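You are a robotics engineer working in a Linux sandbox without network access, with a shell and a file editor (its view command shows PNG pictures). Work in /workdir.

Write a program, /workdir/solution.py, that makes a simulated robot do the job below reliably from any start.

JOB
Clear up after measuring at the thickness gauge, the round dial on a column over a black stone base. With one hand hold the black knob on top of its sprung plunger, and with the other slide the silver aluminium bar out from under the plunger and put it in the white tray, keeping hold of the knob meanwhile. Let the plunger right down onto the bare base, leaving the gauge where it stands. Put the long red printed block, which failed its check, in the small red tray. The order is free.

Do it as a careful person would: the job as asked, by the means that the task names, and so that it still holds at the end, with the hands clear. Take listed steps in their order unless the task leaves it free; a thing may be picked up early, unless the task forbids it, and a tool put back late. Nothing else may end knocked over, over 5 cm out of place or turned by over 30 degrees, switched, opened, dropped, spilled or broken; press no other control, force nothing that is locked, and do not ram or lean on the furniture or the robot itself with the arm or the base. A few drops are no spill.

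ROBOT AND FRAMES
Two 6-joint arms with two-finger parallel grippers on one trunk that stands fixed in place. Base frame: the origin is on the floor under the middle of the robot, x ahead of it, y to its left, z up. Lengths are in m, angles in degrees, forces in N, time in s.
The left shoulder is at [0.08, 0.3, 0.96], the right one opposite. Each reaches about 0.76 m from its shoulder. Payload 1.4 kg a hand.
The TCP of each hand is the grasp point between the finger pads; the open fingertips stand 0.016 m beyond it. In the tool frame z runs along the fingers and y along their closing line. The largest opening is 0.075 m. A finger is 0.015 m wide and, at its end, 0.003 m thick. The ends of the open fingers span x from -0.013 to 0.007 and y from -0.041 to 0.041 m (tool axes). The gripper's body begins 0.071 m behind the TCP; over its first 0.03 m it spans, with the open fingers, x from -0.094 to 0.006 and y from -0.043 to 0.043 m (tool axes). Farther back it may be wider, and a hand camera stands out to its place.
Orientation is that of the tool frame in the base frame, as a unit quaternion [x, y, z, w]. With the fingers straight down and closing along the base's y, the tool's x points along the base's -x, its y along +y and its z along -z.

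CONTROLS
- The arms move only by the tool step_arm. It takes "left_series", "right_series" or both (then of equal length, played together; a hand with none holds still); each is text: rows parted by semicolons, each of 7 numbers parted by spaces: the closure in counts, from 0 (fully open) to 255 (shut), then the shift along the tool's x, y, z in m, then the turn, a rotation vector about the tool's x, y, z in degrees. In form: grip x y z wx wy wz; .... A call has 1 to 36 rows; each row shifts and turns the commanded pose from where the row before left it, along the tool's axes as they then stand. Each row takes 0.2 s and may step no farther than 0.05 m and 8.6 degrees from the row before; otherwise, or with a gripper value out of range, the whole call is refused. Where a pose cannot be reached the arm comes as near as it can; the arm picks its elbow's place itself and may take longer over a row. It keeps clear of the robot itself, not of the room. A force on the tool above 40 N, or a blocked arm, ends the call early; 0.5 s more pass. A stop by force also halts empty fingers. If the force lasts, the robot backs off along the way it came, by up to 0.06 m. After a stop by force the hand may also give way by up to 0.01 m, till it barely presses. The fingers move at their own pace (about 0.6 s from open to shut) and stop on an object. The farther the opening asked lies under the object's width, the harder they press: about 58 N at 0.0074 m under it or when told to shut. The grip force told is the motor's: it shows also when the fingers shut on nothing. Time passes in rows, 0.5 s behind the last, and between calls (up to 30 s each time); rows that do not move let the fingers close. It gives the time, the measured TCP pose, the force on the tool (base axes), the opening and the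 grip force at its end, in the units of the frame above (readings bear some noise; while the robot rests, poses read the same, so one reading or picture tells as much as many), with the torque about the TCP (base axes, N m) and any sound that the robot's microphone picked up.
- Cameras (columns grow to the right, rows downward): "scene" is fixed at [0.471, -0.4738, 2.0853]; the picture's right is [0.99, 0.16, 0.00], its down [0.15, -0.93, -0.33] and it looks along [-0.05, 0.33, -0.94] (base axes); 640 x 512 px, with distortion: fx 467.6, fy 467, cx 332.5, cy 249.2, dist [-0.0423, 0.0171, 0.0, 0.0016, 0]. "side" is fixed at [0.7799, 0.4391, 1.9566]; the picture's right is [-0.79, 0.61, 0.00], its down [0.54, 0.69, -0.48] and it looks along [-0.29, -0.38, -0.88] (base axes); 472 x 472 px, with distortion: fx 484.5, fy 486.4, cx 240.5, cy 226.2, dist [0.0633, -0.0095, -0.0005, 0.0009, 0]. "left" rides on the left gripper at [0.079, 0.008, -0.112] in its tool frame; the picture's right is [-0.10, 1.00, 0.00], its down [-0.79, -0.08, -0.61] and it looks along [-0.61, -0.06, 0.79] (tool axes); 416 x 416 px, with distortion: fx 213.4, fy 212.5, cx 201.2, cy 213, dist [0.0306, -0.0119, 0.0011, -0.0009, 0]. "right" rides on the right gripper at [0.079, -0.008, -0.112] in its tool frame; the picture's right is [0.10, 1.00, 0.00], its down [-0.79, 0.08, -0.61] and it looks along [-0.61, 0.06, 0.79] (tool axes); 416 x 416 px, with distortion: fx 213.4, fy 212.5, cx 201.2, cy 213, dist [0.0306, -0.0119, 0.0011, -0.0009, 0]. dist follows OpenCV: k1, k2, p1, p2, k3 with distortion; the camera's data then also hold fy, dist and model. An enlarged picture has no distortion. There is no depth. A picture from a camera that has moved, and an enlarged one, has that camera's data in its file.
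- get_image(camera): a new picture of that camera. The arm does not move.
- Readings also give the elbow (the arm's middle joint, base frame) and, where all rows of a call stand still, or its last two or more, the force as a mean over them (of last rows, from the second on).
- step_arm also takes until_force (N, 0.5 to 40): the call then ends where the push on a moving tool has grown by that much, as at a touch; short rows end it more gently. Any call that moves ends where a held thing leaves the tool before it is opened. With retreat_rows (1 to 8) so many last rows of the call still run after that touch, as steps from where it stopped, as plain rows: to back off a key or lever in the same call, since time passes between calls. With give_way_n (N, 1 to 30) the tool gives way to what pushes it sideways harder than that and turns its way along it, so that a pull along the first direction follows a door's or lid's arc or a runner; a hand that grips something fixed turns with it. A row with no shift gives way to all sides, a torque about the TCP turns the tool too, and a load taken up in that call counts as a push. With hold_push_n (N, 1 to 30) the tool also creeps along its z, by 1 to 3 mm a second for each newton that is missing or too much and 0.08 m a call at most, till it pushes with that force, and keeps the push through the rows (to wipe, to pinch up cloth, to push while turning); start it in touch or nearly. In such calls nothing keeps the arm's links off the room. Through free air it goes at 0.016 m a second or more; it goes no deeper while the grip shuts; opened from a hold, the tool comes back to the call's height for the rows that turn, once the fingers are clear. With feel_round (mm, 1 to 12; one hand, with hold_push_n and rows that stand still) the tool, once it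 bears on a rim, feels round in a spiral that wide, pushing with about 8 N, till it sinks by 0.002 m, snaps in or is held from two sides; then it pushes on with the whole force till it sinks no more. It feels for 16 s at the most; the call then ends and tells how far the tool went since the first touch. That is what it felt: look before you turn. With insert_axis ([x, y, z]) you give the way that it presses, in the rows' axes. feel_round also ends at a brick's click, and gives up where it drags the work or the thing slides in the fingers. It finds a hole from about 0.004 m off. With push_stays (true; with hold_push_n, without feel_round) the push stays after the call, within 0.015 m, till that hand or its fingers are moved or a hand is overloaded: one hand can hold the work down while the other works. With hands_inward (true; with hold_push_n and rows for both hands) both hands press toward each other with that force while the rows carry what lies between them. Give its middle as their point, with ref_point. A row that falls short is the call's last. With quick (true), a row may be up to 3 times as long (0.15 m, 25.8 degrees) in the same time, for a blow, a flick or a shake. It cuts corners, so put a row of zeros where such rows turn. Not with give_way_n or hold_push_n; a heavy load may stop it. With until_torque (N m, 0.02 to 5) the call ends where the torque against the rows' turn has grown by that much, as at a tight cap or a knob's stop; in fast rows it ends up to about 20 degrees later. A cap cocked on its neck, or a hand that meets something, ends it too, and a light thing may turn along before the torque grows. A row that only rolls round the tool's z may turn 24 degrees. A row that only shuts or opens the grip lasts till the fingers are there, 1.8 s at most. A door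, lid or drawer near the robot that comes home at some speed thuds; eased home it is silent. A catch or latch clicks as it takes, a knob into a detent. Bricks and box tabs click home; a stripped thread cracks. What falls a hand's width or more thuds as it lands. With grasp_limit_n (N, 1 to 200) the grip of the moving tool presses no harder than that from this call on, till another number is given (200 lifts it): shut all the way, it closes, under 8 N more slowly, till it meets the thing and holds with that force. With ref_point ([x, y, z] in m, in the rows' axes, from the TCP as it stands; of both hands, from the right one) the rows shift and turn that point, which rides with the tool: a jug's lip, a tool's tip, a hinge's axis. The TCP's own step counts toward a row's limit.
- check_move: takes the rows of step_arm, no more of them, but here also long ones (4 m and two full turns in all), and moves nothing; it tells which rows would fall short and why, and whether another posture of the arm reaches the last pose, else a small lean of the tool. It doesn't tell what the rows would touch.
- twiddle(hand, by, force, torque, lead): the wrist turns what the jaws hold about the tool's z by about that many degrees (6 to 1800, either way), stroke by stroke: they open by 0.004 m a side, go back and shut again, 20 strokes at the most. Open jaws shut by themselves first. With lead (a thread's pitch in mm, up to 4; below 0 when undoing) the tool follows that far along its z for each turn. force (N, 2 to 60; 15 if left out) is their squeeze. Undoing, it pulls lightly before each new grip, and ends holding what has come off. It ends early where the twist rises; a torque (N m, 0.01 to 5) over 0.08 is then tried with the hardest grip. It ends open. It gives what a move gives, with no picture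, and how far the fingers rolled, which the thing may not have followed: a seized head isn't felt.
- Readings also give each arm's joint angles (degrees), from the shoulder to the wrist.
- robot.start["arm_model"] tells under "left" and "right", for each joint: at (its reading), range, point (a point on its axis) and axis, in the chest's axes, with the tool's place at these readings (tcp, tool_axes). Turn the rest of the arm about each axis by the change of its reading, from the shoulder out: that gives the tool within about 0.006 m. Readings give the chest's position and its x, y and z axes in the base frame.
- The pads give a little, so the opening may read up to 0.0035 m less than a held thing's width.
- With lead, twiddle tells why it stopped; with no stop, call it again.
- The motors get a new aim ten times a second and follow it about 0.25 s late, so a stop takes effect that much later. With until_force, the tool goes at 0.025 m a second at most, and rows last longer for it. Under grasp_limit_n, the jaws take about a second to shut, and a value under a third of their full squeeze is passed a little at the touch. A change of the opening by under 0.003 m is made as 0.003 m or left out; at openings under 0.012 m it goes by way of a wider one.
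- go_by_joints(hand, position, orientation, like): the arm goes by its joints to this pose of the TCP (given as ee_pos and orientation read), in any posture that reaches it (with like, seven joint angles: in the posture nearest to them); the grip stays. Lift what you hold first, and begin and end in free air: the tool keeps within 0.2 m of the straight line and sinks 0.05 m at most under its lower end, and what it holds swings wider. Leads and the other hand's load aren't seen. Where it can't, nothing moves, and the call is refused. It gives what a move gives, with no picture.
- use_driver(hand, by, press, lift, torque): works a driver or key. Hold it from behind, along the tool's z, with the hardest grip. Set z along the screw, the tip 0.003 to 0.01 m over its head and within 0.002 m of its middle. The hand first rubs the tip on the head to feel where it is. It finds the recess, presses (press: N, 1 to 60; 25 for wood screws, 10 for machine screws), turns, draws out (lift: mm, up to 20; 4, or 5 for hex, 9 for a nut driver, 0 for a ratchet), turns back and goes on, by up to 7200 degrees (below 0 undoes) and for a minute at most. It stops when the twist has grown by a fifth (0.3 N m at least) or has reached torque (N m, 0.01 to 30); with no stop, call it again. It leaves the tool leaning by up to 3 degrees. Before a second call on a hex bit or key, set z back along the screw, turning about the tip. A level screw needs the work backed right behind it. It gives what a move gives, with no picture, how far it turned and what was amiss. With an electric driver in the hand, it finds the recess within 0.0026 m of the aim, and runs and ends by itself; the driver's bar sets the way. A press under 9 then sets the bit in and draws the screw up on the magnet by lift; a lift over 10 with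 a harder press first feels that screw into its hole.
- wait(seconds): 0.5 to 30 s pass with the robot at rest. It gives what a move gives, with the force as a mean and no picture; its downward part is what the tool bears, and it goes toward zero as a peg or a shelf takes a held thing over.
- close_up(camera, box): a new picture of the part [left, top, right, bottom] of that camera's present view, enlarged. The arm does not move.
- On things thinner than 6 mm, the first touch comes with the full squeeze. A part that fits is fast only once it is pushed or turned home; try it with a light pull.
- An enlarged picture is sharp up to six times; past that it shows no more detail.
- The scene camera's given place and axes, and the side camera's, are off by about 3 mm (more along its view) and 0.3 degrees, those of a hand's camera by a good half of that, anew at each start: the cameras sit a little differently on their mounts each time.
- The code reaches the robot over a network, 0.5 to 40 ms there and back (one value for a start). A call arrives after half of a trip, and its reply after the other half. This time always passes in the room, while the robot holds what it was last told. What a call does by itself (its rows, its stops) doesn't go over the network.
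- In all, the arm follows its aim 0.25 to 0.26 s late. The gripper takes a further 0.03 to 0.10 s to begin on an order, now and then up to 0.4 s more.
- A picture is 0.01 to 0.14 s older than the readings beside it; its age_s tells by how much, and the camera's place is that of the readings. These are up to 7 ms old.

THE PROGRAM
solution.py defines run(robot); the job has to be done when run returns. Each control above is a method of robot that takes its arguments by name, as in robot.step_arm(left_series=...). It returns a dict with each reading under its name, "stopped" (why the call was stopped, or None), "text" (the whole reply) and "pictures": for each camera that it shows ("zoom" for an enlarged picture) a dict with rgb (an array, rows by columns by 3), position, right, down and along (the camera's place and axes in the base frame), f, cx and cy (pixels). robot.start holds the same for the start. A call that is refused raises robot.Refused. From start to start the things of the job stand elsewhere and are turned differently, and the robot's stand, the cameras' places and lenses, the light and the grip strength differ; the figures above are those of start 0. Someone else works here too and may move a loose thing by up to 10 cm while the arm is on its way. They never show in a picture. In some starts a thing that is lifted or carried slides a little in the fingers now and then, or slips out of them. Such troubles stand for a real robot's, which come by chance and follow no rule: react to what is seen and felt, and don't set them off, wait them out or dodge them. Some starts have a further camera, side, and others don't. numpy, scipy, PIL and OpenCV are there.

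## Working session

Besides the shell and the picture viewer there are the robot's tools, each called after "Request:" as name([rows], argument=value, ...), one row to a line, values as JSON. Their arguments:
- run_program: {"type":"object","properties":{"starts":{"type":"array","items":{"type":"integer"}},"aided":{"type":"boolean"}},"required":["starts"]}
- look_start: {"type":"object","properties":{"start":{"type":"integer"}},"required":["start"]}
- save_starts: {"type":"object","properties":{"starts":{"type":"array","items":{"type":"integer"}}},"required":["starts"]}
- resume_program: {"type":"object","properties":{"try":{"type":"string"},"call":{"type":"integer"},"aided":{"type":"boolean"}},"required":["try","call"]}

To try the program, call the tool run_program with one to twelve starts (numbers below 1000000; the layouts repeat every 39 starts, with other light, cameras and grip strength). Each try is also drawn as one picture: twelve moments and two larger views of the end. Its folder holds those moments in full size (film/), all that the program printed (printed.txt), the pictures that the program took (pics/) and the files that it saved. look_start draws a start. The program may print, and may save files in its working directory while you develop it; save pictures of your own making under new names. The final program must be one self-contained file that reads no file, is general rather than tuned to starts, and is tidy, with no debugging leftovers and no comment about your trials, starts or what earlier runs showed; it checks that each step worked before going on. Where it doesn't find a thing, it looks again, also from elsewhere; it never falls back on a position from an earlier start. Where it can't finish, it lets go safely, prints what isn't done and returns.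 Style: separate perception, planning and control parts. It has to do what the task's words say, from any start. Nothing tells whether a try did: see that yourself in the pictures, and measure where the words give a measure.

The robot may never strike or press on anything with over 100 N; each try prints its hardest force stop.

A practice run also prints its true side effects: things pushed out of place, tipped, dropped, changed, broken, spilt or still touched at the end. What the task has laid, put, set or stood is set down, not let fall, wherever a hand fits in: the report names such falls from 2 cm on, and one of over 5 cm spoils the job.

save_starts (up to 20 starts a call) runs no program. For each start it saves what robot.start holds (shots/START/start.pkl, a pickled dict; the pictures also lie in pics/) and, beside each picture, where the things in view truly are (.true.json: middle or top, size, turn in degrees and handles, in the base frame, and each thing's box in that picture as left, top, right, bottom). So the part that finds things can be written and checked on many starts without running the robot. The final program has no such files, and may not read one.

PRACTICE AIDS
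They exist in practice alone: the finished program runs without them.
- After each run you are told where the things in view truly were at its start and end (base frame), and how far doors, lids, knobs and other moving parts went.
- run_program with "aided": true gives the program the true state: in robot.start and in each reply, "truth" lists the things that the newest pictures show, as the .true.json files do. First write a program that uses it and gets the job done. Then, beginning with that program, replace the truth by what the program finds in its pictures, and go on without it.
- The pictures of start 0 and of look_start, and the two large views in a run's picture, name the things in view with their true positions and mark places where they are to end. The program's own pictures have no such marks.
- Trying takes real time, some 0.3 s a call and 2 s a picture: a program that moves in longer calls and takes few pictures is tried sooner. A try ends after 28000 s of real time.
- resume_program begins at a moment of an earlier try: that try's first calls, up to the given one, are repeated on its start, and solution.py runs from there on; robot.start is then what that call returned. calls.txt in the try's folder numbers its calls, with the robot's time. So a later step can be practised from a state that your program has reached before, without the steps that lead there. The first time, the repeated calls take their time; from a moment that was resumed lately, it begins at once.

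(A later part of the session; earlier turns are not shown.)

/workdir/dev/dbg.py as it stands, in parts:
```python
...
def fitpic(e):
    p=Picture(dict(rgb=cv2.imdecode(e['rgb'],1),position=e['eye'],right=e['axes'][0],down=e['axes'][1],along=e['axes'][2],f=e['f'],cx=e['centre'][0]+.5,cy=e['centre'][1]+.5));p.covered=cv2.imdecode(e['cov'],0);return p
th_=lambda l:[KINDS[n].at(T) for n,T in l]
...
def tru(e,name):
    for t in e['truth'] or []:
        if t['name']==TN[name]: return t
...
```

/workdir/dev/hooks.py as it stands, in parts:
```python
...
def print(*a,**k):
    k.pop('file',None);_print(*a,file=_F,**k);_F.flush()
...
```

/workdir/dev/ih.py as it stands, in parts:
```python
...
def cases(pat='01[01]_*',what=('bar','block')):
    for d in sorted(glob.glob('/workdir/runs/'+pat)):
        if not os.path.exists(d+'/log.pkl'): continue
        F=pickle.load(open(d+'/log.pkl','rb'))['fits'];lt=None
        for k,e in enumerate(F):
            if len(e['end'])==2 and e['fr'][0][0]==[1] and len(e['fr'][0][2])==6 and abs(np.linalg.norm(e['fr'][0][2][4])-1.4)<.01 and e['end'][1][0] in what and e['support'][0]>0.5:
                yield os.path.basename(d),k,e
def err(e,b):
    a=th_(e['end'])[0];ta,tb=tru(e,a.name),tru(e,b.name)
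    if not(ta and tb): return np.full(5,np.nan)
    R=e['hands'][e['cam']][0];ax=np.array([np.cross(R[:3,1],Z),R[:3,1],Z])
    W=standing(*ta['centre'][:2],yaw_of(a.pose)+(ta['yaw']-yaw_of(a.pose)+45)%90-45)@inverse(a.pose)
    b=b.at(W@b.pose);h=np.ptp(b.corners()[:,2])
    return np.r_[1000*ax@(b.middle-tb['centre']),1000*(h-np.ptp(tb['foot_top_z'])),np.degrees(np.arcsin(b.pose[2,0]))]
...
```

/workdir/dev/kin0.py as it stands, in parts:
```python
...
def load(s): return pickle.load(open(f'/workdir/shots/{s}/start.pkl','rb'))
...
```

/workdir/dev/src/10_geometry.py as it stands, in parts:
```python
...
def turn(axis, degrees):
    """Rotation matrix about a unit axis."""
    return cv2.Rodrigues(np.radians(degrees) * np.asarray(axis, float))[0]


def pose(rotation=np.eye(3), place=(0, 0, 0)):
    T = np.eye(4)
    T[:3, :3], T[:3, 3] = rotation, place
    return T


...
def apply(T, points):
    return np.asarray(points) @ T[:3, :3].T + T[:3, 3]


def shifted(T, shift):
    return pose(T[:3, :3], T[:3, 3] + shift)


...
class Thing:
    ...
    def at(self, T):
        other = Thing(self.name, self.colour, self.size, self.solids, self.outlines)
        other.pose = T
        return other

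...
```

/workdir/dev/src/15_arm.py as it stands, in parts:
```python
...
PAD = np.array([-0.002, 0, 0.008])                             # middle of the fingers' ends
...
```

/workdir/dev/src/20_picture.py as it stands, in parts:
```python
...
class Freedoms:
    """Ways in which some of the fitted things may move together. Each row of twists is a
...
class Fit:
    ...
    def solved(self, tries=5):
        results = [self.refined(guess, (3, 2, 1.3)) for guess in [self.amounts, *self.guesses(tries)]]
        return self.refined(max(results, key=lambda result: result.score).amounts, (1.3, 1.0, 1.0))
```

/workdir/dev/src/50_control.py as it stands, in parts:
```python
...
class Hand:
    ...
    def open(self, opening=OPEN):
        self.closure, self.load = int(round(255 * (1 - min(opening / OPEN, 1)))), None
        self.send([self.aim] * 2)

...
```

```bash
cd /workdir/dev; cat src/60_job.py
```

```text
# ======================================================================================
# Control: the skills
# ======================================================================================

FIRM_GRIP, KNOB_GRIP = 40, 20      # N


class Worker:
    """What one hand can do with the help of the eyes."""

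    def __init__(self, hand, eyes):
        self.hand, self.eyes = hand, eyes
        self.width = None          # of what it holds
        self.knob = None           # while it holds the knob: its pose with the plunger right down

    # ---- getting about

    def space(self, *ignored):
        return Space(self.eyes.others(*ignored), self.eyes.bench, self.eyes.rig.other(self.hand).spheres())

    def travel(self, q):
        """Goes to a posture clear of everything; with a load, as low as it can."""
        hand = self.hand
        if joint_room(q) < 0:
            raise Setback(f"the {hand.side} arm does not reach that far")
        way = (hand.arm, hand.joints, q, hand.shape(), self.space())
        if hand.load:
            hand.move(low_path(*way) or find_path(*way, 0.012), CARRY)
            self.check_load()
        else:
            hand.move(find_path(*way) or find_path(*way, 0.012), TRAVEL)

    def withdraw(self):
        hand, space = self.hand, self.space()
        if space.clearance(hand.arm, hand.joints, hand.shape()) < (0.008 if hand.load else 0.02):
            hand.move(way_out(hand.arm, hand.joints, hand.shape(), space), SLOW)

    def park(self, swing=0):
        self.withdraw()
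        self.travel(REST + (swing, 0, 0, 0, 0, 0))

    # ---- looking

    def locate(self, kind):
        """Finds a thing from above; if need be a little later, with the arm out of the way, or
        with the hand's own camera."""
        if self.eyes.find(kind):
            return
        self.eyes.rig.wait(1.5)
        if self.eyes.find(kind):
            return
        if self.hand.load:
            self.stop_over(None)
        for swing in (0, -40, 25):
            self.park(swing)
            if self.eyes.find(kind) or self.eyes.search(kind, self.hand.side):
                return
        raise Setback(f"the {kind.name} is not to be seen")

    def look(self, *kinds, spread=0.002):
        seen = self.eyes.look(self.hand, *kinds, spread=spread)
        if not seen:
            self.eyes.doubt(kinds[0])
            raise Setback(f"the {kinds[0].name} is not where it was")
        return seen

    def view(self, point, heading, pitch, *kinds, spread=0.003):
        """Looks at things from a distance."""
        self.travel(viewpoint(self.hand.arm, point, heading, pitch, self.space()))
        return self.look(*kinds, spread=spread)

    def align(self, wanted, tolerances, *kinds):
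        """Looks and corrects until the hand is seen to be at the pose that wanted() gives."""
        hand = self.hand
        for _ in range(6):
            goal = wanted()
            weights = strictness(goal, *tolerances)
            if max(np.divide(apart(hand.pose, goal), (CREEP, 3))) > 1:
                hand.creep(goal, weights, 0)
            hand.settle(goal, 1.3 * weights)
            self.look(*kinds, spread=0.001)
            if hand.miss(wanted(), weights) <= 1:
                return
        if hand.miss(wanted(), weights) > 2:
            raise Setback(f"the {hand.side} hand does not line up with the {kinds[0].name}")

    def descend(self, stops, tolerances):
        """Creeps down through some poses, and gives up at the first that it stays above."""
        hand = self.hand
        for goal in stops:
            hand.creep(goal, strictness(goal, *tolerances, 0.003), 2)
            if hand.pose[2, 3] > goal[2, 3] + 0.005:
                hand.glide(shifted(hand.pose, HOVER * Z))
                raise Setback(f"something is in the way of the {hand.side} hand")

    # ---- picking and placing

    def take(self, kind, width):
        hand = self.hand
        hand.shut(FIRM_GRIP)
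        if not hand.grips(width):
            raise Setback(f"the {kind.name} is not squarely between the fingers")
        hand.load, self.width = gripped(self.eyes[kind], hand.pose), width
        self.eyes.forget(kind)

    def check_load(self):
        if not self.hand.grips(self.width):
            raise Setback(f"the {self.hand.load.name} has slipped out of the fingers")

    def fallen(self):
        """The load as it comes to lie if it leaves the fingers now."""
        held, levels = self.hand.held, ((GAUGE, STONE), (WHITE_TRAY, TRAY_FLOOR), (RED_TRAY, TRAY_FLOOR))
        under = [level for kind, level in levels if self.eyes.knows(kind) and is_over(held, self.eyes[kind])]
        return held.resting(BENCH + max(under, default=0))

    def let_go(self, room):
        self.check_load()
        self.eyes.keep(self.fallen())
        self.hand.open(self.width + room)

    def pick(self, kind, tray):
        """Takes a thing off the bench, in a way that serves for the tray."""
        hand, eyes = self.hand, self.eyes

        def choose(near=None):
            grasp = choose_grasp(hand.arm, eyes[kind], eyes[tray], self.space(kind), near)
            if grasp is None:
                raise Setback(f"the {kind.name} or the {tray.name} is out of reach")
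            return grasp

        def over(height):
            return shifted(eyes[kind].pose @ grasp.tool, height * Z)

        grasp = choose()
        hand.open()
        self.view(eyes[kind].middle, *heading_and_pitch(over(0)), kind)
        if not eyes.find(tray):
            raise Setback(f"the {tray.name} is not where it was")
        grasp = choose(near=over(0))
        hand.open(grasp.opening)
        self.travel(hand.arm.joints(over(GRIP_DEPTH + 1.5 * HOVER)))
        self.look(kind)
        across = np.clip((grasp.opening - grasp.width) / 6, 0.0008, 0.002)
        self.align(lambda: over(GRIP_DEPTH + HOVER), (0.003, across, 0.003), kind)
        self.descend([over(GRIP_DEPTH / 2), over(0)], (0.003, 1.5 * across))
        self.take(kind, grasp.width)
        hand.glide(shifted(hand.pose, 0.033 * Z))

    def lay(self, tray):
        """Lays the load in a tray; False if it is not held in a way that serves for that."""
        hand, eyes = self.hand, self.eyes

        def plan(near=None):
            berth, cost = placement(hand.arm, hand.load, self.width, eyes[tray], self.space(), near)
            return berth if cost < (AWKWARD if near is None else 2 * AWKWARD) else None

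        def tool(load_pose, height=0.0):
            return shifted(eyes[tray].pose @ load_pose @ inverse(hand.load.pose), height * Z)

        berth = plan()
        if berth:
            self.travel(hand.arm.joints(tool(berth.entry, 1.6 * HOVER)))
            self.look(tray, spread=0.003)
            berth = plan(near=tool(berth.release))
        if berth is None:
            return False
        self.align(lambda: tool(berth.entry, HOVER), (*berth.tolerance, 0.003), tray)
        self.check_load()
        stops = [tool(between(berth.entry, berth.release, share)) for share in (0, 0.5, 1)]
        self.descend(stops, 1.3 * np.array(berth.tolerance))
        self.let_go(LET_GO)
        hand.creep(shifted(hand.pose, 0.012 * Z), strictness(hand.pose, 0.003, 0.002, 0.005), 0)
        hand.glide(shifted(hand.pose, (BENCH + tray.size[2] + 0.025 - hand.pose[2, 3]) * Z))
        return True

    def stop_over(self, tray):
        """Sets the load down on the bench; given a tray, so that it can be taken anew for that."""
        hand = self.hand
        T, _ = stopover(hand.arm, hand.load, tray and self.eyes[tray], self.space(), hand.held.middle)
        if T is None:
            raise Setback(f"there is no good place for the {hand.load.name}")
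        self.travel(hand.arm.joints(shifted(T, 0.025 * Z)))
        hand.creep(shifted(T, -0.003 * Z), strictness(T, 0.004, 0.004, 0.003), 1)
        self.let_go(0.02)
        self.withdraw()

    def sees_inside(self, kind, tray):
        """Whether the hand's camera finds a thing lying flat in a tray."""
        for spread in (0.002, 0.005):
            if kind in self.look(tray, kind, spread=spread):
                return lies_in(self.eyes[kind], self.eyes[tray])
        self.eyes.doubt(kind)
        return False

    def put(self, kind, tray):
        """One go at getting a thing into a tray, from wherever it is now."""
        hand, eyes = self.hand, self.eyes
        for _ in range(4):
            self.locate(tray)
            if not hand.load:
                if eyes.knows(kind) and is_over(eyes[kind], eyes[tray]):
                    self.view(eyes[tray].middle, hand.arm.heading_to(eyes[tray].middle), 75, tray)
                    if self.sees_inside(kind, tray):
                        return
                if not (eyes.trusts(kind) and is_over(eyes[kind], eyes[tray])):
                    self.locate(kind)
                self.pick(kind, tray)
            if not self.lay(tray):
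                self.stop_over(tray)
            elif self.sees_inside(kind, tray):
                return
        raise Setback(f"the {kind.name} does not lie in the {tray.name}")

    # ---- the knob

    def hold_knob(self):
        hand, eyes = self.hand, self.eyes

        def knob(back=0.0):
            T = eyes[PLUNGER].pose @ grip
            return shifted(T, -back * T[:3, 2])

        grip, _ = knob_grasp(hand.arm, eyes[PLUNGER], self.space(PLUNGER))
        if grip is None:
            raise Setback("the knob is out of reach")
        hand.open()
        self.withdraw()
        self.view(eyes[GAUGE].middle + 0.02 * Z, heading_and_pitch(knob())[0], 42, *eyes.gauge_parts())
        self.travel(hand.arm.joints(knob(0.045)))
        self.look(GAUGE, PLUNGER)
        hand.glide(knob())
        self.look(GAUGE, PLUNGER)
        self.align(knob, (0.003, 0.001, 0.002), GAUGE, PLUNGER)
        hand.shut(KNOB_GRIP)
        if not hand.grips(KNOB_WIDTH):
            raise Setback("the knob is not between the fingers")
        self.knob = shifted(hand.pose, (BENCH + STONE - eyes[PLUNGER].pose[2, 3]) * Z)

    def move_plunger(self, height):
        """Moves the plunger's foot toward a height over the base; gives the height that it got to."""
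        hand, goal = self.hand, shifted(self.knob, height * Z)
        self.check_knob()
        hand.creep(goal, strictness(goal, 0.002, 0.0015, 0.002), 3)
        self.check_knob()
        reached = hand.pose[2, 3] - self.knob[2, 3]
        self.eyes.keep(plunger_on(self.eyes[GAUGE].pose, reached))
        return reached

    def check_knob(self):
        if not self.hand.grips(KNOB_WIDTH):
            raise Setback("the knob has slipped out of the fingers")

    def plunger_rest(self):
        """The height over the base of what lies under the plunger."""
        under = apply(self.eyes[GAUGE].pose, [(PLUNGER_X, 0, STONE + 0.01)])
        return BAR.size[2] if self.eyes.knows(BAR) and self.eyes[BAR].distance(under)[0] < 0.003 else 0.0

    def lower_plunger(self):
        """Lowers the plunger until it bears on what is under it, lets go, and gives the height
        that it is then seen at."""
        hand, rest = self.hand, self.plunger_rest()
        for beyond in (0.005, 0.01):
            if self.move_plunger(rest - beyond) > rest - beyond + 0.0025:
                break
        self.leave_knob()
        self.look(GAUGE, PLUNGER, spread=0.003)
        return self.eyes[PLUNGER].pose[2, 3] - BENCH - STONE

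    def leave_knob(self):
        self.hand.open()
        self.knob = None
        self.eyes.keep(plunger_on(self.eyes[GAUGE].pose, self.plunger_rest()))
        self.hand.glide(shifted(self.hand.pose, -0.05 * self.hand.pose[:3, 2]))

    # ---- the bar on the gauge

    def choose_end(self):
        grasp, _ = end_grasp(self.hand.arm, self.eyes[BAR], self.space(BAR))
        if grasp is None:
            raise Setback("the bar is out of reach")
        return grasp

    def reach_for_bar(self):
        """Brings the open fingers round the end of the bar."""
        hand, eyes = self.hand, self.eyes
        T = eyes[BAR].pose @ self.choose_end().tool
        hand.open()
        if BAR not in self.view(T[:3, 3], *heading_and_pitch(T), GAUGE, BAR, PLUNGER) and not eyes.trusts(BAR):
            eyes.forget(BAR)
            raise Setback("the bar is not on the gauge")
        grasp = self.choose_end()
        hand.open(grasp.opening)
        self.travel(hand.arm.joints(shifted(backed(eyes[BAR].pose @ grasp.tool, 0.035), 0.008 * Z)))
        self.close_in(grasp)

    def close_in(self, grasp):
        self.look(GAUGE, BAR, PLUNGER)
        self.align(lambda: self.eyes[BAR].pose @ grasp.tool, (0.002, 0.0015, 0.002), GAUGE, BAR, PLUNGER)

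    def slide_bar_out(self):
        """Draws the bar as far as the base bears it, takes it anew nearer to its middle and draws
        it clear of the plunger."""
        hand, eyes = self.hand, self.eyes
        self.take(BAR, BAR.size[1])
        shift = last_rest(hand.held, eyes[GAUGE], hand.pose)
        if np.linalg.norm(shift) > 0.012:
            hand.creep(shifted(hand.pose, shift + 0.002 * Z), strictness(hand.pose, 0.003, 0.002, 0.002), 2)
            self.let_go(0.02)
            self.close_in(self.choose_end())
            self.take(BAR, BAR.size[1])
        start = hand.pose
        behind = (hand.held.corners() - eyes[PLUNGER].middle) @ np.cross(start[:3, 1], Z)
        way = max(behind.max(), 0) + 0.016
        hand.creep(shifted(backed(start, way), 0.004 * Z), strictness(start, 0.003, 0.002, 0.002), 0)
        hand.glide(shifted(backed(start, way + 0.024), 0.016 * Z))

    # ---- after a setback

    def recover(self):
        """Opens fingers that have lost what they held, and gets clear of things."""
        hand = self.hand
        if self.knob is not None:
            if not hand.grips(KNOB_WIDTH):
                self.leave_knob()
            return
        if hand.closure == 255 and not (hand.load and hand.grips(self.width)):
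            if hand.load:
                self.eyes.keep(self.fallen())
                self.eyes.doubt(hand.load)
            hand.open(hand.opening + 0.025)
        self.withdraw()

    def stand_down(self):
        """Gently gives up whatever the hand still holds."""
        if self.knob is not None:
            self.lower_plunger()
        elif self.hand.load:
            self.stop_over(None)


# ======================================================================================
# The job
# ======================================================================================

class Job:
    def __init__(self, robot):
        self.rig = Rig(robot)
        self.eyes = Eyes(self.rig)
        self.workers = [Worker(hand, self.eyes) for hand in self.rig.hands.values()]

    def persist(self, step, *arguments, tries=5):
        """Carries out a step, anew after each setback. Gives the last setback if all tries fail."""
        for _ in range(tries):
            try:
                step(*arguments)
                return None
            except Setback as setback:
                reason = setback
            for worker in self.workers:
                with contextlib.suppress(Setback):
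                    worker.recover()
        return reason

    def nearest(self, *kinds):
        """The worker that has the shortest reach to all of these things."""
        places = [self.eyes[kind].middle for kind in kinds if self.eyes.knows(kind)]
        return min(self.workers, key=lambda worker: max(
            (np.linalg.norm(place - worker.hand.arm.root) for place in places), default=0))

    def survey(self):
        """Draws the arms back and finds the gauge, and with it the bench; notes the other things."""
        for hand in self.rig.hands.values():
            hand.move([hand.joints, REST + (hand.joints[0], 0, 0, 0, 0, 0)], TRAVEL)
        self.workers[-1].locate(GAUGE)
        self.eyes.bench = self.eyes[GAUGE].pose @ pose(place=-GAUGE.size[0] / 2 * X)
        for kind in (RED_TRAY, BLOCK, WHITE_TRAY):
            self.eyes.find(kind)

    def clear_block(self):
        busy = [worker for worker in self.workers if worker.hand.load]
        (busy[0] if busy else self.nearest(BLOCK, RED_TRAY)).put(BLOCK, RED_TRAY)

    def cast(self):
        """Who holds the knob, and who takes the bar."""
        def cost(pair):
            holder, puller = pair
            return (knob_grasp(holder.hand.arm, self.eyes[PLUNGER], holder.space(PLUNGER))[1]
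                    + end_grasp(puller.hand.arm, self.eyes[BAR], puller.space(BAR))[1])

        least, pair = min(((cost(pair), pair) for pair in itertools.permutations(self.workers)), key=lambda item: item[0])
        if least == np.inf:
            raise Setback("the hands cannot reach both the knob and the bar")
        return pair

    def clear_gauge(self, holder, puller):
        """One go at getting the bar into its tray while the knob is held."""
        eyes = self.eyes
        if holder.knob is None:
            if holder.plunger_rest():
                holder.locate(GAUGE)
            puller.locate(WHITE_TRAY)
            holder.hold_knob()
        if eyes.knows(BAR) and is_over(eyes[BAR], eyes[GAUGE]):
            puller.reach_for_bar()
            if holder.move_plunger(BAR.size[2] + KNOB_LIFT) < BAR.size[2] + KNOB_LIFT / 2:
                raise Setback("the plunger does not come up")
            puller.slide_bar_out()
        puller.put(BAR, WHITE_TRAY)

    def finish_gauge(self, holder):
        if holder.knob is None:
            holder.hold_knob()
        if holder.lower_plunger() > 0.005:
            raise Setback("the plunger is not down on the base")

    def report(self, what, setback):
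        if setback:
            print(f"Not done: {what}, because {setback}.")
        return not setback

    def release_all(self):
        for worker in sorted(self.workers, key=lambda worker: worker.knob is not None):
            self.report(f"freeing the {worker.hand.side} hand", self.persist(worker.stand_down))

    def work(self):
        if not self.report("anything", self.persist(self.survey, tries=2)):
            return
        self.report("putting the block in the red tray", self.persist(self.clear_block, tries=7))
        self.release_all()
        try:
            holder, puller = self.cast()
        except Setback as setback:
            self.report("clearing the gauge", setback)
            return
        if self.report("putting the bar in the white tray", self.persist(self.clear_gauge, holder, puller, tries=7)):
            self.persist(puller.park)
            self.report("lowering the plunger", self.persist(self.finish_gauge, holder, tries=2))

    def run(self):
        try:
            self.work()
        finally:
            self.release_all()
            for worker in self.workers:
                self.report(f"drawing back the {worker.hand.side} arm", self.persist(worker.park))


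def run(robot):
    Job(robot).run()
```

```bash
cd /workdir/dev; cat ih.py dbg.py fv.py lay.py p1.py; python lay.py
```

```text
from dbg import *
def cases(pat='01[01]_*',what=('bar','block')):
    for d in sorted(glob.glob('/workdir/runs/'+pat)):
        if not os.path.exists(d+'/log.pkl'): continue
        F=pickle.load(open(d+'/log.pkl','rb'))['fits'];lt=None
        for k,e in enumerate(F):
            if len(e['end'])==2 and e['fr'][0][0]==[1] and len(e['fr'][0][2])==6 and abs(np.linalg.norm(e['fr'][0][2][4])-1.4)<.01 and e['end'][1][0] in what and e['support'][0]>0.5:
                yield os.path.basename(d),k,e
def err(e,b):
    a=th_(e['end'])[0];ta,tb=tru(e,a.name),tru(e,b.name)
    if not(ta and tb): return np.full(5,np.nan)
    R=e['hands'][e['cam']][0];ax=np.array([np.cross(R[:3,1],Z),R[:3,1],Z])
    W=standing(*ta['centre'][:2],yaw_of(a.pose)+(ta['yaw']-yaw_of(a.pose)+45)%90-45)@inverse(a.pose)
    b=b.at(W@b.pose);h=np.ptp(b.corners()[:,2])
    return np.r_[1000*ax@(b.middle-tb['centre']),1000*(h-np.ptp(tb['foot_top_z'])),np.degrees(np.arcsin(b.pose[2,0]))]
def evidence(F): return (F.support[0]-0.3)*F.seen[0]
def held(p,load,here,bl):
    def fit(tilt,spread):
        pad=apply(here,PAD);R=turn(here[:3,1],tilt)
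        play=np.kron(np.eye(2),here[:3,:3].T)*spread[:,None]
        return Fit(p,[load.at(pose(R,pad-R@pad)@load.pose)],[Freedoms([0],pad,play)],bl).solved()
    fits=[fit(0,np.array([.0015,.0004,.0015,.5,2,.5]))]+[fit(t,np.array([.008,.0005,.008,.7,5,.7])) for t in(0,-10,10,-20,20)]
    return fits
if __name__=='__main__':
    ims=[];seen=collections.Counter()
    for r,k,e in cases(what=(sys.argv[1],)):
        seen[r]+=1
        if seen[r]>(8 if r[-3:] in('118','149') else 2): continue
        p=fitpic(e);load=th_(e['start'])[1];here=e['hands'][e['cam']][0];t=time.time()
        fits=held(p,load,here,[th_(e['end'])[0]]);b=max(fits,key=evidence)
        print(r[4:],k,'prior',np.round(err(e,load)[[0,2,3]]),'best',fits.index(b),np.round(err(e,b.things[0]),1),' '.join('%.2f/%d'%(F.support[0],F.seen[0]) for F in fits),'%.1fs'%(time.time()-t),flush=True)
        im=draw(p,b.things,[th_(e['end'])[0]],1);c=p.project(b.things[0].middle).astype(int);im=np.pad(im,((120,120),(120,120),(0,0)))[np.clip(c[1]-30,0,415):,np.clip(c[0],0,415):][:240,:240].copy();cv2.putText(im,r[9:]+' %d'%k,(2,14),0,.5,(255,0,255),2);ims.append(im)
    grid(ims[:36],6,'/workdir/view/a.png',240)
import sys,json,glob,pickle,time,os
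import numpy as np,cv2
np.set_printoptions(precision=4,suppress=True,linewidth=170)
def source(upto='99'):
    return ''.join(open(f).read() for f in sorted(glob.glob('/workdir/dev/src/*.py')) if os.path.basename(f)[:2]<=upto)
exec(compile(source(),'solution_src','exec'),globals())
def loadpic(f):
    f=f.rsplit('.',1)[0] if f.endswith(('.png','.json')) else f
    d=json.load(open(f+'.json'));d['rgb']=cv2.imread(f+'.png')[:,:,::-1].copy();return Picture(d)
def draw(pic,things,blockers=(),scale=2,im=None,col=(0,255,0)):
    if im is None:
        im=pic.rgb[:,:,::-1].copy();im[pic.covered>0]=(im[pic.covered>0]*0.7+np.array([70,30,0])).astype(np.uint8)
        im=cv2.resize(im,None,fx=scale,fy=scale,interpolation=cv2.INTER_CUBIC)
    if things:
        uv=Fit(pic,things,[],blockers).linearised(np.zeros(0),4)[0]
        for u,v in (uv+0.5)*scale-0.5: cv2.circle(im,(int(round(u*16)),int(round(v*16))),int(8*scale),col,-1,cv2.LINE_AA,4)
    return im
def grid(ims,cols,out,size=None):
    if size: ims=[cv2.resize(i,None,fx=size/max(i.shape[:2]),fy=size/max(i.shape[:2]),interpolation=cv2.INTER_AREA) for i in ims]
    h=max(i.shape[0] for i in ims);w=max(i.shape[1] for i in ims)
    ims=[np.pad(i,((0,h-i.shape[0]),(0,w-i.shape[1]),(0,0))) for i in ims]
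    while len(ims)%cols: ims.append(np.zeros_like(ims[0]))
    cv2.imwrite(out,np.vstack([np.hstack(ims[i:i+cols]) for i in range(0,len(ims),cols)]))
def shot_truth(s):
    T={}
    for f in glob.glob(f'/workdir/shots/{s%39}/pics/*.true.json'):
        for t in json.load(open(f))['things']: T[t['name']]=t
    return T
def true_things(T):
    b=T['profile offcut'];k=T['thickness gauge lifting knob'];yaw=b['yaw']+90
    g=np.array(k['centre'])-turn(Z,yaw)@[PLUNGER_X,0,0] if 'thickness gauge' not in T else T['thickness gauge']['centre']
    G=standing(g[0],g[1],yaw)
    o={'gauge':GAUGE.at(G),'plunger':PLUNGER.at(G@pose(place=(PLUNGER_X,0,STONE+k['now']))),'bar':BAR.at(standing(*b['centre'][:2],b['yaw'],b['foot_top_z'][0]))}
    for n,th,dy in(('flake tray',WHITE_TRAY,90),('rough printed block',BLOCK,90),('red parts tray',RED_TRAY,0)):
        o[th.name]=th.at(standing(*T[n]['centre'][:2],T[n]['yaw']+dy))
    return o
KINDS={k.name:k for k in(GAUGE,PLUNGER,BAR,BLOCK,WHITE_TRAY,RED_TRAY,FINGERS)}
def runlog(n):
    d=sorted(glob.glob('/workdir/runs/'+n+'*'))[-1];return pickle.load(open(d+'/log.pkl','rb'))
def fitpic(e):
    p=Picture(dict(rgb=cv2.imdecode(e['rgb'],1),position=e['eye'],right=e['axes'][0],down=e['axes'][1],along=e['axes'][2],f=e['f'],cx=e['centre'][0]+.5,cy=e['centre'][1]+.5));p.covered=cv2.imdecode(e['cov'],0);return p
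th_=lambda l:[KINDS[n].at(T) for n,T in l]
def gam(im,g=0.6): return (255*(im/255.)**g).astype(np.uint8)
TN={'gauge':'thickness gauge','plunger':'thickness gauge lifting knob','bar':'profile offcut','white tray':'flake tray','block':'rough printed block','red tray':'red parts tray'}
def tru(e,name):
    for t in e['truth'] or []:
        if t['name']==TN[name]: return t
def refit(e,sub={}):
    g=lambda l:[sub.get(n,KINDS.get(n)).at(T) for n,T in l]
    return Fit(fitpic(e),g(e['start']),[Freedoms(*f) for f in e['fr']],g(e['bl'])).solved()
import sys,cv2,numpy as np,glob
sys.path.insert(0,'/workdir/dev')
d=sys.argv[1];size=int(sys.argv[2]);ks=sys.argv[3:]
d=sorted(glob.glob('/workdir/runs/'+d+'*'))[-1]
ims=[cv2.imread(f'{d}/fit{int(k):03d}.jpg') for k in ks]
ims=[cv2.resize(i,None,fx=size/i.shape[0],fy=size/i.shape[0],interpolation=cv2.INTER_AREA) for i in ims]
cols=max(1,1500//max(i.shape[1] for i in ims));w=max(i.shape[1] for i in ims)
ims=[np.pad(i,((0,size-i.shape[0]),(0,w-i.shape[1]),(0,0))) for i in ims];cols=min(cols,len(ims))
while len(ims)%cols: ims.append(0*ims[0])
cv2.imwrite('/workdir/view/a.png',np.vstack([np.hstack(ims[i:i+cols]) for i in range(0,len(ims),cols)]))
from dbg import *
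L,R=Arm('left'),Arm('right')
def pr(A,t): 
    d=t.pose[:2,3]-A.root[:2];h=np.degrees(np.arctan2(d[1],d[0]));return 'r%.3f h%4.0f m%4.0f'%(np.linalg.norm(d),h,(yaw_of(t.pose)-h+90)%180-90)
for s in range(39):
    o=true_things(shot_truth(s));g=o['gauge'].pose;b=o['bar']
    end=b.at(shifted(b.pose,-0.06*b.pose[:3,0]))
    print('%2d'%s,'G %.3f %6.3f %3.0f'%(*g[:2,3],yaw_of(g)),'|knob R',pr(R,o['plunger'])[:6],'L',pr(L,o['plunger'])[:6],'|end L',pr(L,end),'|W',pr(L,o['white tray']),'|B',pr(R,o['block']),'|T',pr(R,o['red tray']))
from cal1 import *
def setup(s):
    o=true_things(shot_truth(s));bench=o['gauge'].pose@pose(place=(-0.08,0,0))
    return o,lambda *n:Space([v for k,v in o.items() if k not in n],bench)
R,L=arms['right'],arms['left']
def blk(o,sp):
    out=''
    g=choose_grasp(R,o['block'],o['red tray'],sp('block'))
    if not g: return 'blk NONE'+' '*44
    ld=gripped(o['block'],o['block'].pose@g.tool);b,c=placement(R,ld,g.width,o['red tray'],sp('block'))
    out+='c%4.1f '%c+'w%2.0f sk%3.0f p%3.0f x%3.0f room %2.0f'%(g.width*1000,(heading_and_pitch(g.tool)[0]+45)%90-45,heading_and_pitch(g.tool)[1],1000*apply(g.tool,PAD)[0],joint_room(R.joints(o['block'].pose@g.tool)))
    if c>AWKWARD:
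        T,c=stopover(R,ld,o['red tray'],sp('block'),o['block'].middle);return out+' STOP %.1f %s '%(c,T is not None and np.round(T[:2,3],2))
    T=o['red tray'].pose@b.release@inverse(ld.pose)
    return out+' > p%3.0f room %2.0f fall %2.0f'%(heading_and_pitch(T)[1],joint_room(R.joints(T)),1000*(BLOCK.at(b.release).middle[2]-0.0155))
if __name__=='__main__':
  for s in range(int(sys.argv[1]),39,2):
    o,sp=setup(s);t=time.time();out=f'{s:2d} '+blk(o,sp)
    k,c=knob_grasp(R,o['plunger'],sp('plunger'));out+=' | knob %.1f'%c
    bar=o['bar'];Tk=o['plunger'].pose@k;o['plunger']=o['plunger'].at(shifted(o['plunger'].pose,0.012*Z));spb=sp('bar');S=R.spheres(R.joints(Tk),hand_spheres(.022));spb.other=S[S[:,3]>0]
    for _ in range(3):
        g,c=end_grasp(L,bar,spb)
        if not g: out+=' | bar NONE';break
        T=bar.pose@g.tool;ld=gripped(bar,T)
        out+=' | c%.1f sk%3.0f p%2.0f in%3.0f room %2.0f'%(c,(heading_and_pitch(g.tool)[0]+45)%90-45,heading_and_pitch(g.tool)[1],60-abs(apply(g.tool,PAD)[0]*1000),joint_room(L.joints(T)))
        bar=ld.at(T@ld.pose);sh=last_rest(bar,o['gauge'],T)
        if np.linalg.norm(sh)<0.012: break
        bar=bar.at(shifted(bar.pose,sh))
    if g:
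        b,c=placement(L,ld,0.02,o['white tray'],spb)
        if b: T=o['white tray'].pose@b.release@inverse(ld.pose)
        out+=' NO PLACE' if b is None else ' > c%.1f p%2.0f room %2.0f fall %2.0f'%(c,heading_and_pitch(T)[1],joint_room(L.joints(T)),1000*(BAR.at(b.release).middle[2]-0.013))
    print(out,'%.1fs'%(time.time()-t))
 0 G 0.530 -0.020   0 |knob R r0.519 L r0.542 |end L r0.508 h -29 m -61 |W r0.495 h   1 m  74 |B r0.434 h  -3 m  86 |T r0.559 h -20 m -49
 1 G 0.580  0.030   0 |knob R r0.588 L r0.557 |end L r0.531 h -22 m -68 |W r0.516 h  -1 m  18 |B r0.597 h  20 m -65 |T r0.667 h   2 m -69
 2 G 0.530 -0.020   0 |knob R r0.519 L r0.542 |end L r0.508 h -29 m -61 |W r0.543 h -11 m  -1 |B r0.567 h   3 m  -2 |T r0.564 h -11 m -53
 3 G 0.530 -0.020   0 |knob R r0.519 L r0.542 |end L r0.508 h -29 m -61 |W r0.494 h  -5 m  34 |B r0.617 h   5 m -88 |T r0.478 h  -9 m  13
 4 G 0.580 -0.320   0 |knob R r0.487 L r0.788 |end L r0.738 h -48 m -42 |W r0.783 h -35 m -78 |B r0.631 h -27 m   9 |T r0.696 h -36 m  36
 5 G 0.530  0.080   0 |knob R r0.579 L r0.489 |end L r0.467 h -19 m -71 |W r0.503 h   0 m  63 |B r0.507 h   3 m  87 |T r0.424 h  -3 m  -3
 6 G 0.530  0.080   0 |knob R r0.579 L r0.489 |end L r0.467 h -19 m -71 |W r0.502 h  -3 m  81 |B r0.500 h  26 m  22 |T r0.548 h -10 m  61
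 7 G 0.530 -0.370   0 |knob R r0.443 L r0.800 |end L r0.745 h -54 m -36 |W r0.790 h -41 m -52 |B r0.673 h -26 m -28 |T r0.681 h -38 m  54
 8 G 0.530  0.030   0 |knob R r0.548 L r0.514 |end L r0.485 h -24 m -66 |W r0.531 h  -8 m  37 |B r0.489 h  16 m  -0 |T r0.532 h  -9 m -60
 9 G 0.530  0.030   0 |knob R r0.548 L r0.514 |end L r0.485 h -24 m -66 |W r0.540 h  -6 m  67 |B r0.538 h  10 m  60 |T r0.510 h -19 m  36
10 G 0.537 -0.354 -45 |knob R r0.455 L r0.777 |end L r0.774 h -49 m -86 |W r0.897 h -37 m  22 |B r0.364 h -39 m  55 |T r0.512 h -50 m  34
11 G 0.530  0.030   0 |knob R r0.548 L r0.514 |end L r0.485 h -24 m -66 |W r0.576 h  -9 m  66 |B r0.586 h  21 m -64 |T r0.518 h -11 m -67
12 G 0.530  0.030   0 |knob R r0.548 L r0.514 |end L r0.485 h -24 m -66 |W r0.579 h   5 m   7 |B r0.493 h  10 m  80 |T r0.485 h  -7 m   1
13 G 0.679 -0.424 -45 |knob R r0.604 L r0.920 |end L r0.922 h -45 m -90 |W r0.941 h -35 m  16 |B r0.519 h -48 m  -1 |T r0.665 h -48 m   1
14 G 0.530 -0.020   0 |knob R r0.519 L r0.542 |end L r0.508 h -29 m -61 |W r0.465 h   2 m  13 |B r0.526 h  10 m  -2 |T r0.528 h -19 m   6
15 G 0.530  0.080   0 |knob R r0.579 L r0.489 |end L r0.467 h -19 m -71 |W r0.473 h  10 m -32 |B r0.620 h  20 m -80 |T r0.487 h  -3 m -72
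16 G 0.580  0.080   0 |knob R r0.618 L r0.534 |end L r0.514 h -17 m -73 |W r0.506 h  12 m   5 |B r0.528 h  12 m  37 |T r0.645 h   9 m  68
17 G 0.630 -0.370   0 |knob R r0.542 L r0.859 |end L r0.809 h -48 m -42 |W r0.704 h -32 m  41 |B r0.739 h -29 m -38 |T r0.690 h -40 m -23
18 G 0.530  0.030   0 |knob R r0.548 L r0.514 |end L r0.485 h -24 m -66 |W r0.631 h -10 m -82 |B r0.520 h  16 m -58 |T r0.551 h   4 m -61
19 G 0.530 -0.020   0 |knob R r0.519 L r0.542 |end L r0.508 h -29 m -61 |W r0.526 h  -7 m  13 |B r0.588 h  -5 m  79 |T r0.550 h   6 m   9
20 G 0.530  0.030   0 |knob R r0.548 L r0.514 |end L r0.485 h -24 m -66 |W r0.506 h  10 m  69 |B r0.481 h   7 m  51 |T r0.473 h  -6 m  62
21 G 0.530  0.030   0 |knob R r0.548 L r0.514 |end L r0.485 h -24 m -66 |W r0.506 h  12 m  -5 |B r0.637 h  14 m  -3 |T r0.610 h  -2 m -18
22 G 0.580  0.030   0 |knob R r0.588 L r0.557 |end L r0.531 h -22 m -68 |W r0.620 h   7 m  21 |B r0.521 h  15 m   8 |T r0.594 h -11 m -43
23 G 0.580  0.030   0 |knob R r0.588 L r0.557 |end L r0.531 h -22 m -68 |W r0.585 h   7 m  87 |B r0.595 h   8 m  16 |T r0.645 h  -7 m  -5
24 G 0.580  0.030   0 |knob R r0.588 L r0.557 |end L r0.531 h -22 m -68 |W r0.564 h  -8 m  61 |B r0.561 h  15 m -11 |T r0.613 h -12 m -23
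25 G 0.530  0.030   0 |knob R r0.548 L r0.514 |end L r0.485 h -24 m -66 |W r0.484 h   5 m  29 |B r0.448 h  17 m  50 |T r0.582 h   4 m -11
26 G 0.530 -0.020   0 |knob R r0.519 L r0.542 |end L r0.508 h -29 m -61 |W r0.459 h  -2 m  64 |B r0.527 h   9 m -68 |T r0.569 h -10 m  -6
27 G 0.580  0.030   0 |knob R r0.588 L r0.557 |end L r0.531 h -22 m -68 |W r0.556 h  -1 m  41 |B r0.536 h   8 m   5 |T r0.626 h -12 m -44
28 G 0.530 -0.020   0 |knob R r0.519 L r0.542 |end L r0.508 h -29 m -61 |W r0.519 h   1 m  -9 |B r0.495 h   9 m -85 |T r0.564 h -12 m -84
29 G 0.530  0.080   0 |knob R r0.579 L r0.489 |end L r0.467 h -19 m -71 |W r0.601 h  -5 m  34 |B r0.534 h  17 m -29 |T r0.549 h  -5 m  -3
30 G 0.608 -0.283 -45 |knob R r0.526 L r0.767 |end L r0.774 h -42 m  87 |W r0.819 h -29 m  22 |B r0.518 h -25 m  68 |T r0.410 h -52 m  43
31 G 0.530  0.030   0 |knob R r0.548 L r0.514 |end L r0.485 h -24 m -66 |W r0.484 h   0 m  15 |B r0.424 h  -3 m -73 |T r0.546 h  -1 m  13
32 G 0.580 -0.320   0 |knob R r0.487 L r0.788 |end L r0.738 h -48 m -42 |W r0.647 h -32 m  53 |B r0.538 h -23 m -30 |T r0.718 h -35 m  59
33 G 0.530  0.030   0 |knob R r0.548 L r0.514 |end L r0.485 h -24 m -66 |W r0.566 h  -4 m -25 |B r0.465 h   2 m -59 |T r0.543 h -13 m -53
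34 G 0.530 -0.020   0 |knob R r0.519 L r0.542 |end L r0.508 h -29 m -61 |W r0.561 h  -2 m -76 |B r0.564 h  12 m  62 |T r0.563 h  -8 m  68
35 G 0.580  0.080   0 |knob R r0.618 L r0.534 |end L r0.514 h -17 m -73 |W r0.494 h  -8 m -75 |B r0.493 h  11 m -74 |T r0.563 h -12 m -77
36 G 0.580  0.080   0 |knob R r0.618 L r0.534 |end L r0.514 h -17 m -73 |W r0.629 h  11 m  -8 |B r0.679 h  10 m -40 |T r0.599 h  -1 m -64
37 G 0.530  0.030   0 |knob R r0.548 L r0.514 |end L r0.485 h -24 m -66 |W r0.489 h  11 m  10 |B r0.512 h  16 m -29 |T r0.478 h -19 m  33
38 G 0.580 -0.020   0 |knob R r0.562 L r0.583 |end L r0.552 h -27 m -63 |W r0.605 h  -1 m  12 |B r0.663 h   3 m  47 |T r0.637 h  -6 m -14
```

```bash
cd /workdir/dev; export OMP_NUM_THREADS=1 OPENBLAS_NUM_THREADS=1; cat > ih2.py <<'E'
from ih import *
def evidence(F): return (F.support[0]-0.45)*F.seen[0]
def held(p,load,here,bl):
    pad=apply(here,PAD)
    def fit(tilt,slide,spread):
        R=turn(here[:3,1],tilt)
        play=np.kron(np.eye(2),here[:3,:3].T)*spread[:,None]
        T=pose(R,pad-R@pad)@load.pose
        return Fit(p,[load.at(shifted(T,slide*np.cross(here[:3,1],Z)))],[Freedoms([0],pad,play)],bl).solved(3)
    W=np.array([.008,.0005,.008,.7,5,.7])
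    return [fit(0,0,np.array([.0015,.0004,.0015,.5,2,.5]))]+[fit(t,s,W) for t,s in((0,0),(-10,0),(10,0),(-20,0),(20,0),(0,.018),(0,-.018))]
seen=collections.Counter()
for r,k,e in cases(what=(sys.argv[1],)):
    seen[r]+=1
    if seen[r]>(8 if r[-3:] in('118','149') else 2): continue
    p=fitpic(e);load=th_(e['start'])[1];here=e['hands'][e['cam']][0];t=time.time()
    fits=held(p,load,here,[th_(e['end'])[0]]);b=max(fits,key=evidence)
    print(r[:3],r[9:],k,'pr',np.round(err(e,load)[[0,2,3]]).astype(int),'t',np.round(err(e,fits[0].things[0])[[0,2,3]]).astype(int),'b',fits.index(b),np.round(err(e,b.things[0])).astype(int),'%.2f/%d %.2f/%d'%(fits[0].support[0],fits[0].seen[0],b.support[0],b.seen[0]),flush=True)
E
python ih2.py bar > /tmp/a.txt & python ih2.py block > /tmp/b.txt; wait; cat /tmp/a.txt; echo; cat /tmp/b.txt
```

```text
011 118 60 pr [  5  12 -11] t [  5  12 -11] b 2 [ -1   0   0   0 -11] 0.30/62 0.81/312
011 118 62 pr [ 6 14 -6] t [ 6 13 -5] b 2 [-1  0  0  0 -8] 0.27/82 0.72/331
011 118 64 pr [  4  17 -17] t [  4  18 -17] b 4 [ 11   1   7 -14  -8] 0.33/15 0.47/174
011 118 66 pr [  4  17 -20] t [  4  17 -20] b 0 [  4  -1  17 -20   5] 0.25/18 0.25/18
011 118 68 pr [ 8 19 10] t [ 8 19 10] b 2 [-2  0  0  0  6] 0.21/18 0.63/148
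011 118 70 pr [ 8 21 -4] t [ 8 20 -4] b 2 [-2  1  1  0 13] 0.36/53 0.62/155
011 118 72 pr [ 3 20  4] t [ 4 20  5] b 4 [-2  0  1  0 -4] 0.29/37 0.83/339
011 118 74 pr [ 5 22  9] t [ 5 22  9] b 2 [-1  0  0  0 -5] 0.22/12 0.80/289
011 122 31 pr [-2  1  1] t [-2  1  0] b 3 [-3  1 -8 17 16] 0.51/57 0.65/28
011 122 33 pr [-2  1  1] t [-2  1  1] b 3 [-2  0 -8 17 13] 0.55/65 0.70/35
011 126 29 pr [-3  0  1] t [-3  1  1] b 1 [-2  1  1  1  5] 0.66/60 0.68/59
011 126 31 pr [-4  1  1] t [-3  1  0] b 1 [-2  0  1  0  5] 0.52/67 0.56/61
011 136 33 pr [-2 -1  0] t [-2  0  1] b 3 [-2  0  0  1  5] 0.62/64 0.62/65
011 144 29 pr [-2  0  1] t [-2  1  1] b 0 [-2  0  1  1  6] 0.68/65 0.68/65
011 144 31 pr [-2  1  0] t [-2  1  1] b 1 [-3  1  1  0  5] 0.59/71 0.60/69
011 149 41 pr [-22   3   3] t [-21   3   3] b 6 [-3  1  1  3  9] 0.29/28 0.84/26
011 149 43 pr [-21   3   2] t [-21   5   4] b 6 [-5  1  4 -2  8] 0.44/25 0.86/45
011 149 53 pr [-26  -1 -22] t [-26  -1 -19] b 6 [ -2   0   0  -1 -12] 0.37/103 0.79/126
011 149 55 pr [-27   1 -22] t [-26   1 -20] b 6 [ -3   1   0  -1 -10] 0.39/123 0.79/144
011 149 58 pr [-26   1 -17] t [-26   1 -18] b 1 [-3  1  1  0 -9] 0.42/133 0.84/159
011 149 60 pr [-27  -3 -22] t [-26  -3 -20] b 6 [ -3   2   0  -1 -16] 0.35/130 0.79/139
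011 149 62 pr [-27  -2 -23] t [-27  -3 -21] b 6 [ -2   0  -1  -1 -15] 0.43/144 0.87/154
011 149 64 pr [-27  -2 -23] t [-26  -2 -20] b 6 [ -2   1   0  -1 -16] 0.38/126 0.79/146
011 153 47 pr [-1  0 -2] t [-1  0 -1] b 1 [-1  0  0 -1  7] 0.68/57 0.70/55
011 153 49 pr [-1  0 -1] t [-1  0 -1] b 1 [-2  0  0  0  6] 0.75/59 0.75/59

011 118 45 pr [0 0 1] t [1 0 0] b 7 [ 1  0 -3  4  1] 0.85/157 0.87/157
011 118 46 pr [0 0 0] t [-1  0  1] b 3 [-1 -1  0  1  0] 0.94/179 0.95/179
011 122 12 pr [ 2 -1 -1] t [ 1 -1 -1] b 6 [ 1  1 -1 -1 13] 0.84/131 0.86/131
011 122 13 pr [ 1 -2 -2] t [ 1 -1 -2] b 6 [ 1  0 -1 -2 12] 0.84/144 0.85/145
011 126 13 pr [ 2 -1 -1] t [ 2 -1  0] b 7 [  1  -1  -1   0 -12] 0.90/115 0.91/114
011 126 14 pr [ 2 -1 -2] t [ 1 -1 -2] b 7 [  1  -1  -1  -1 -12] 0.92/129 0.93/127
011 136 13 pr [-13   2  -2] t [-11   4   0] b 6 [  1  -3  -2   3 -16] 0.51/101 0.91/98
011 136 15 pr [-1  0 -1] t [ 0 -2  3] b 7 [  0  -3  -2   3 -16] 0.92/121 0.93/121
011 144 13 pr [-1  1  2] t [-1  2  2] b 2 [-1  0  2  2 13] 0.94/90 0.94/90
011 144 14 pr [-1  1  2] t [-1  1  2] b 2 [-1  0  1  2 13] 0.93/107 0.94/107
011 153 25 pr [-1 -2  1] t [-1 -1  2] b 7 [-1  0 -1  2  1] 0.87/164 0.87/164
011 153 31 pr [ 2 -1 -1] t [ 2 -1 -1] b 7 [ 0 -1  0  0  0] 0.81/160 0.84/164
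011 155 13 pr [-7  0  0] t [-3  1  0] b 7 [ -1  -2  -1   3 -15] 0.71/110 0.93/109
011 155 15 pr [-2 -1  2] t [-1 -1  2] b 0 [ -1  -2  -1   2 -12] 0.91/114 0.91/114
```

```bash
cd /workdir/dev; export OMP_NUM_THREADS=1 OPENBLAS_NUM_THREADS=1; cat > gb.py <<'E'
from dbg import *
def along(e,F):
    g=F.things[0];b=[t for t in F.things if t.name=='bar'][0];tg,tb=tru(e,'gauge'),tru(e,'bar');tk=tru(e,'plunger')
    if not tb or not(tg or tk): return np.nan
    ref=(g.middle,tg['centre']) if tg else ([t for t in F.things if t.name=='plunger'][0].middle,tk['centre'])
    return 1000*((b.middle-ref[0])-(np.array(tb['centre'])-ref[1]))[:2]@b.pose[:2,0]
for d in sorted(glob.glob('/workdir/runs/011_*'))[int(sys.argv[1])::2]:
    if not os.path.exists(d+'/log.pkl'): continue
    for k,e in enumerate(pickle.load(open(d+'/log.pkl','rb'))['fits']):
        n=[a for a,_ in e['start']]
        if n==['gauge','bar','plunger'] and e['cam']=='left':
            out=[]
            F0=Fit(fitpic(e),th_(e['start']),[])
            for f in(1,3):
                fr=[(m,p,t.copy()) for m,p,t in e['fr']];fr[0][2][0]*=f
                F=Fit(fitpic(e),th_(e['start']),[Freedoms(*x) for x in fr],th_(e['bl'])).solved()
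                out.append('%5.1f %.2f/%d'%(along(e,F),F.support[1],F.seen[1]))
            print(d[-3:],k,'prior %5.1f'%along(e,F0),*out,sep=' | ')
E
python gb.py 0 > /tmp/a.txt & python gb.py 1 > /tmp/b.txt; wait; cat /tmp/a.txt /tmp/b.txt | awk 'NR%2==1 || /^149/'
```

```text
118 | 55 | prior   0.6 |   0.8 0.66/148 |   0.8 0.66/149
118 | 57 | prior   2.3 |   2.2 0.64/79 |   2.6 0.64/79
118 | 59 | prior   3.9 |   3.9 0.69/67 |   3.5 0.66/64
126 | 24 | prior   3.0 |   2.8 0.63/85 |   3.3 0.63/82
126 | 26 | prior   6.8 |   6.4 0.59/77 |   6.0 0.59/77
144 | 23 | prior   0.6 |   2.1 0.80/155 |   2.4 0.80/155
144 | 25 | prior   2.7 |   2.5 0.63/80 |   2.8 0.65/80
144 | 27 | prior   4.3 |   3.3 0.73/104 |   2.6 0.71/104
153 | 41 | prior   0.1 |   1.4 0.75/147 |   1.7 0.76/151
153 | 43 | prior   0.8 |   0.9 0.50/49 |   2.0 0.49/49
153 | 45 | prior   3.3 |   3.2 0.67/57 |   3.1 0.65/60
122 | 26 | prior   1.3 |   1.6 0.66/84 |   1.5 0.64/85
122 | 28 | prior   5.1 |   4.2 0.68/68 |   3.5 0.70/68
122 | 30 | prior   3.1 |   3.0 0.73/64 |   2.9 0.73/64
136 | 27 | prior   2.2 |   2.1 0.45/59 |   2.2 0.44/56
136 | 29 | prior   4.3 |   4.3 0.60/61 |   4.6 0.61/60
136 | 31 | prior   4.3 |   4.5 0.61/65 |   4.5 0.60/65
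149 | 34 | prior   0.1 |  -3.2 0.71/140 |  -3.2 0.71/140
149 | 35 | prior   3.1 |   1.6 0.78/171 |   1.3 0.78/168
149 | 36 | prior   1.7 |   2.0 0.83/123 |   2.2 0.83/119
149 | 37 | prior   2.0 |   1.8 0.77/129 |   1.8 0.77/131
149 | 38 | prior  20.8 |  21.0 0.62/127 |   2.3 0.77/53
149 | 39 | prior  21.1 |  21.6 0.26/35 |  20.5 0.28/34
155 | 25 | prior   2.0 |   4.0 0.23/63 |   2.6 0.23/72
155 | 27 | prior   2.0 |   2.0 0.72/165 |   2.0 0.72/165
155 | 29 | prior   2.4 |   4.3 0.48/225 |   4.1 0.48/226
155 | 31 | prior   2.5 |   3.2 0.12/43 |   2.5 0.11/46
155 | 33 | prior   2.3 |   3.7 0.22/61 |   6.5 0.04/58
155 | 35 | prior   2.2 |   1.7 0.09/35 |   5.5 0.09/44
```

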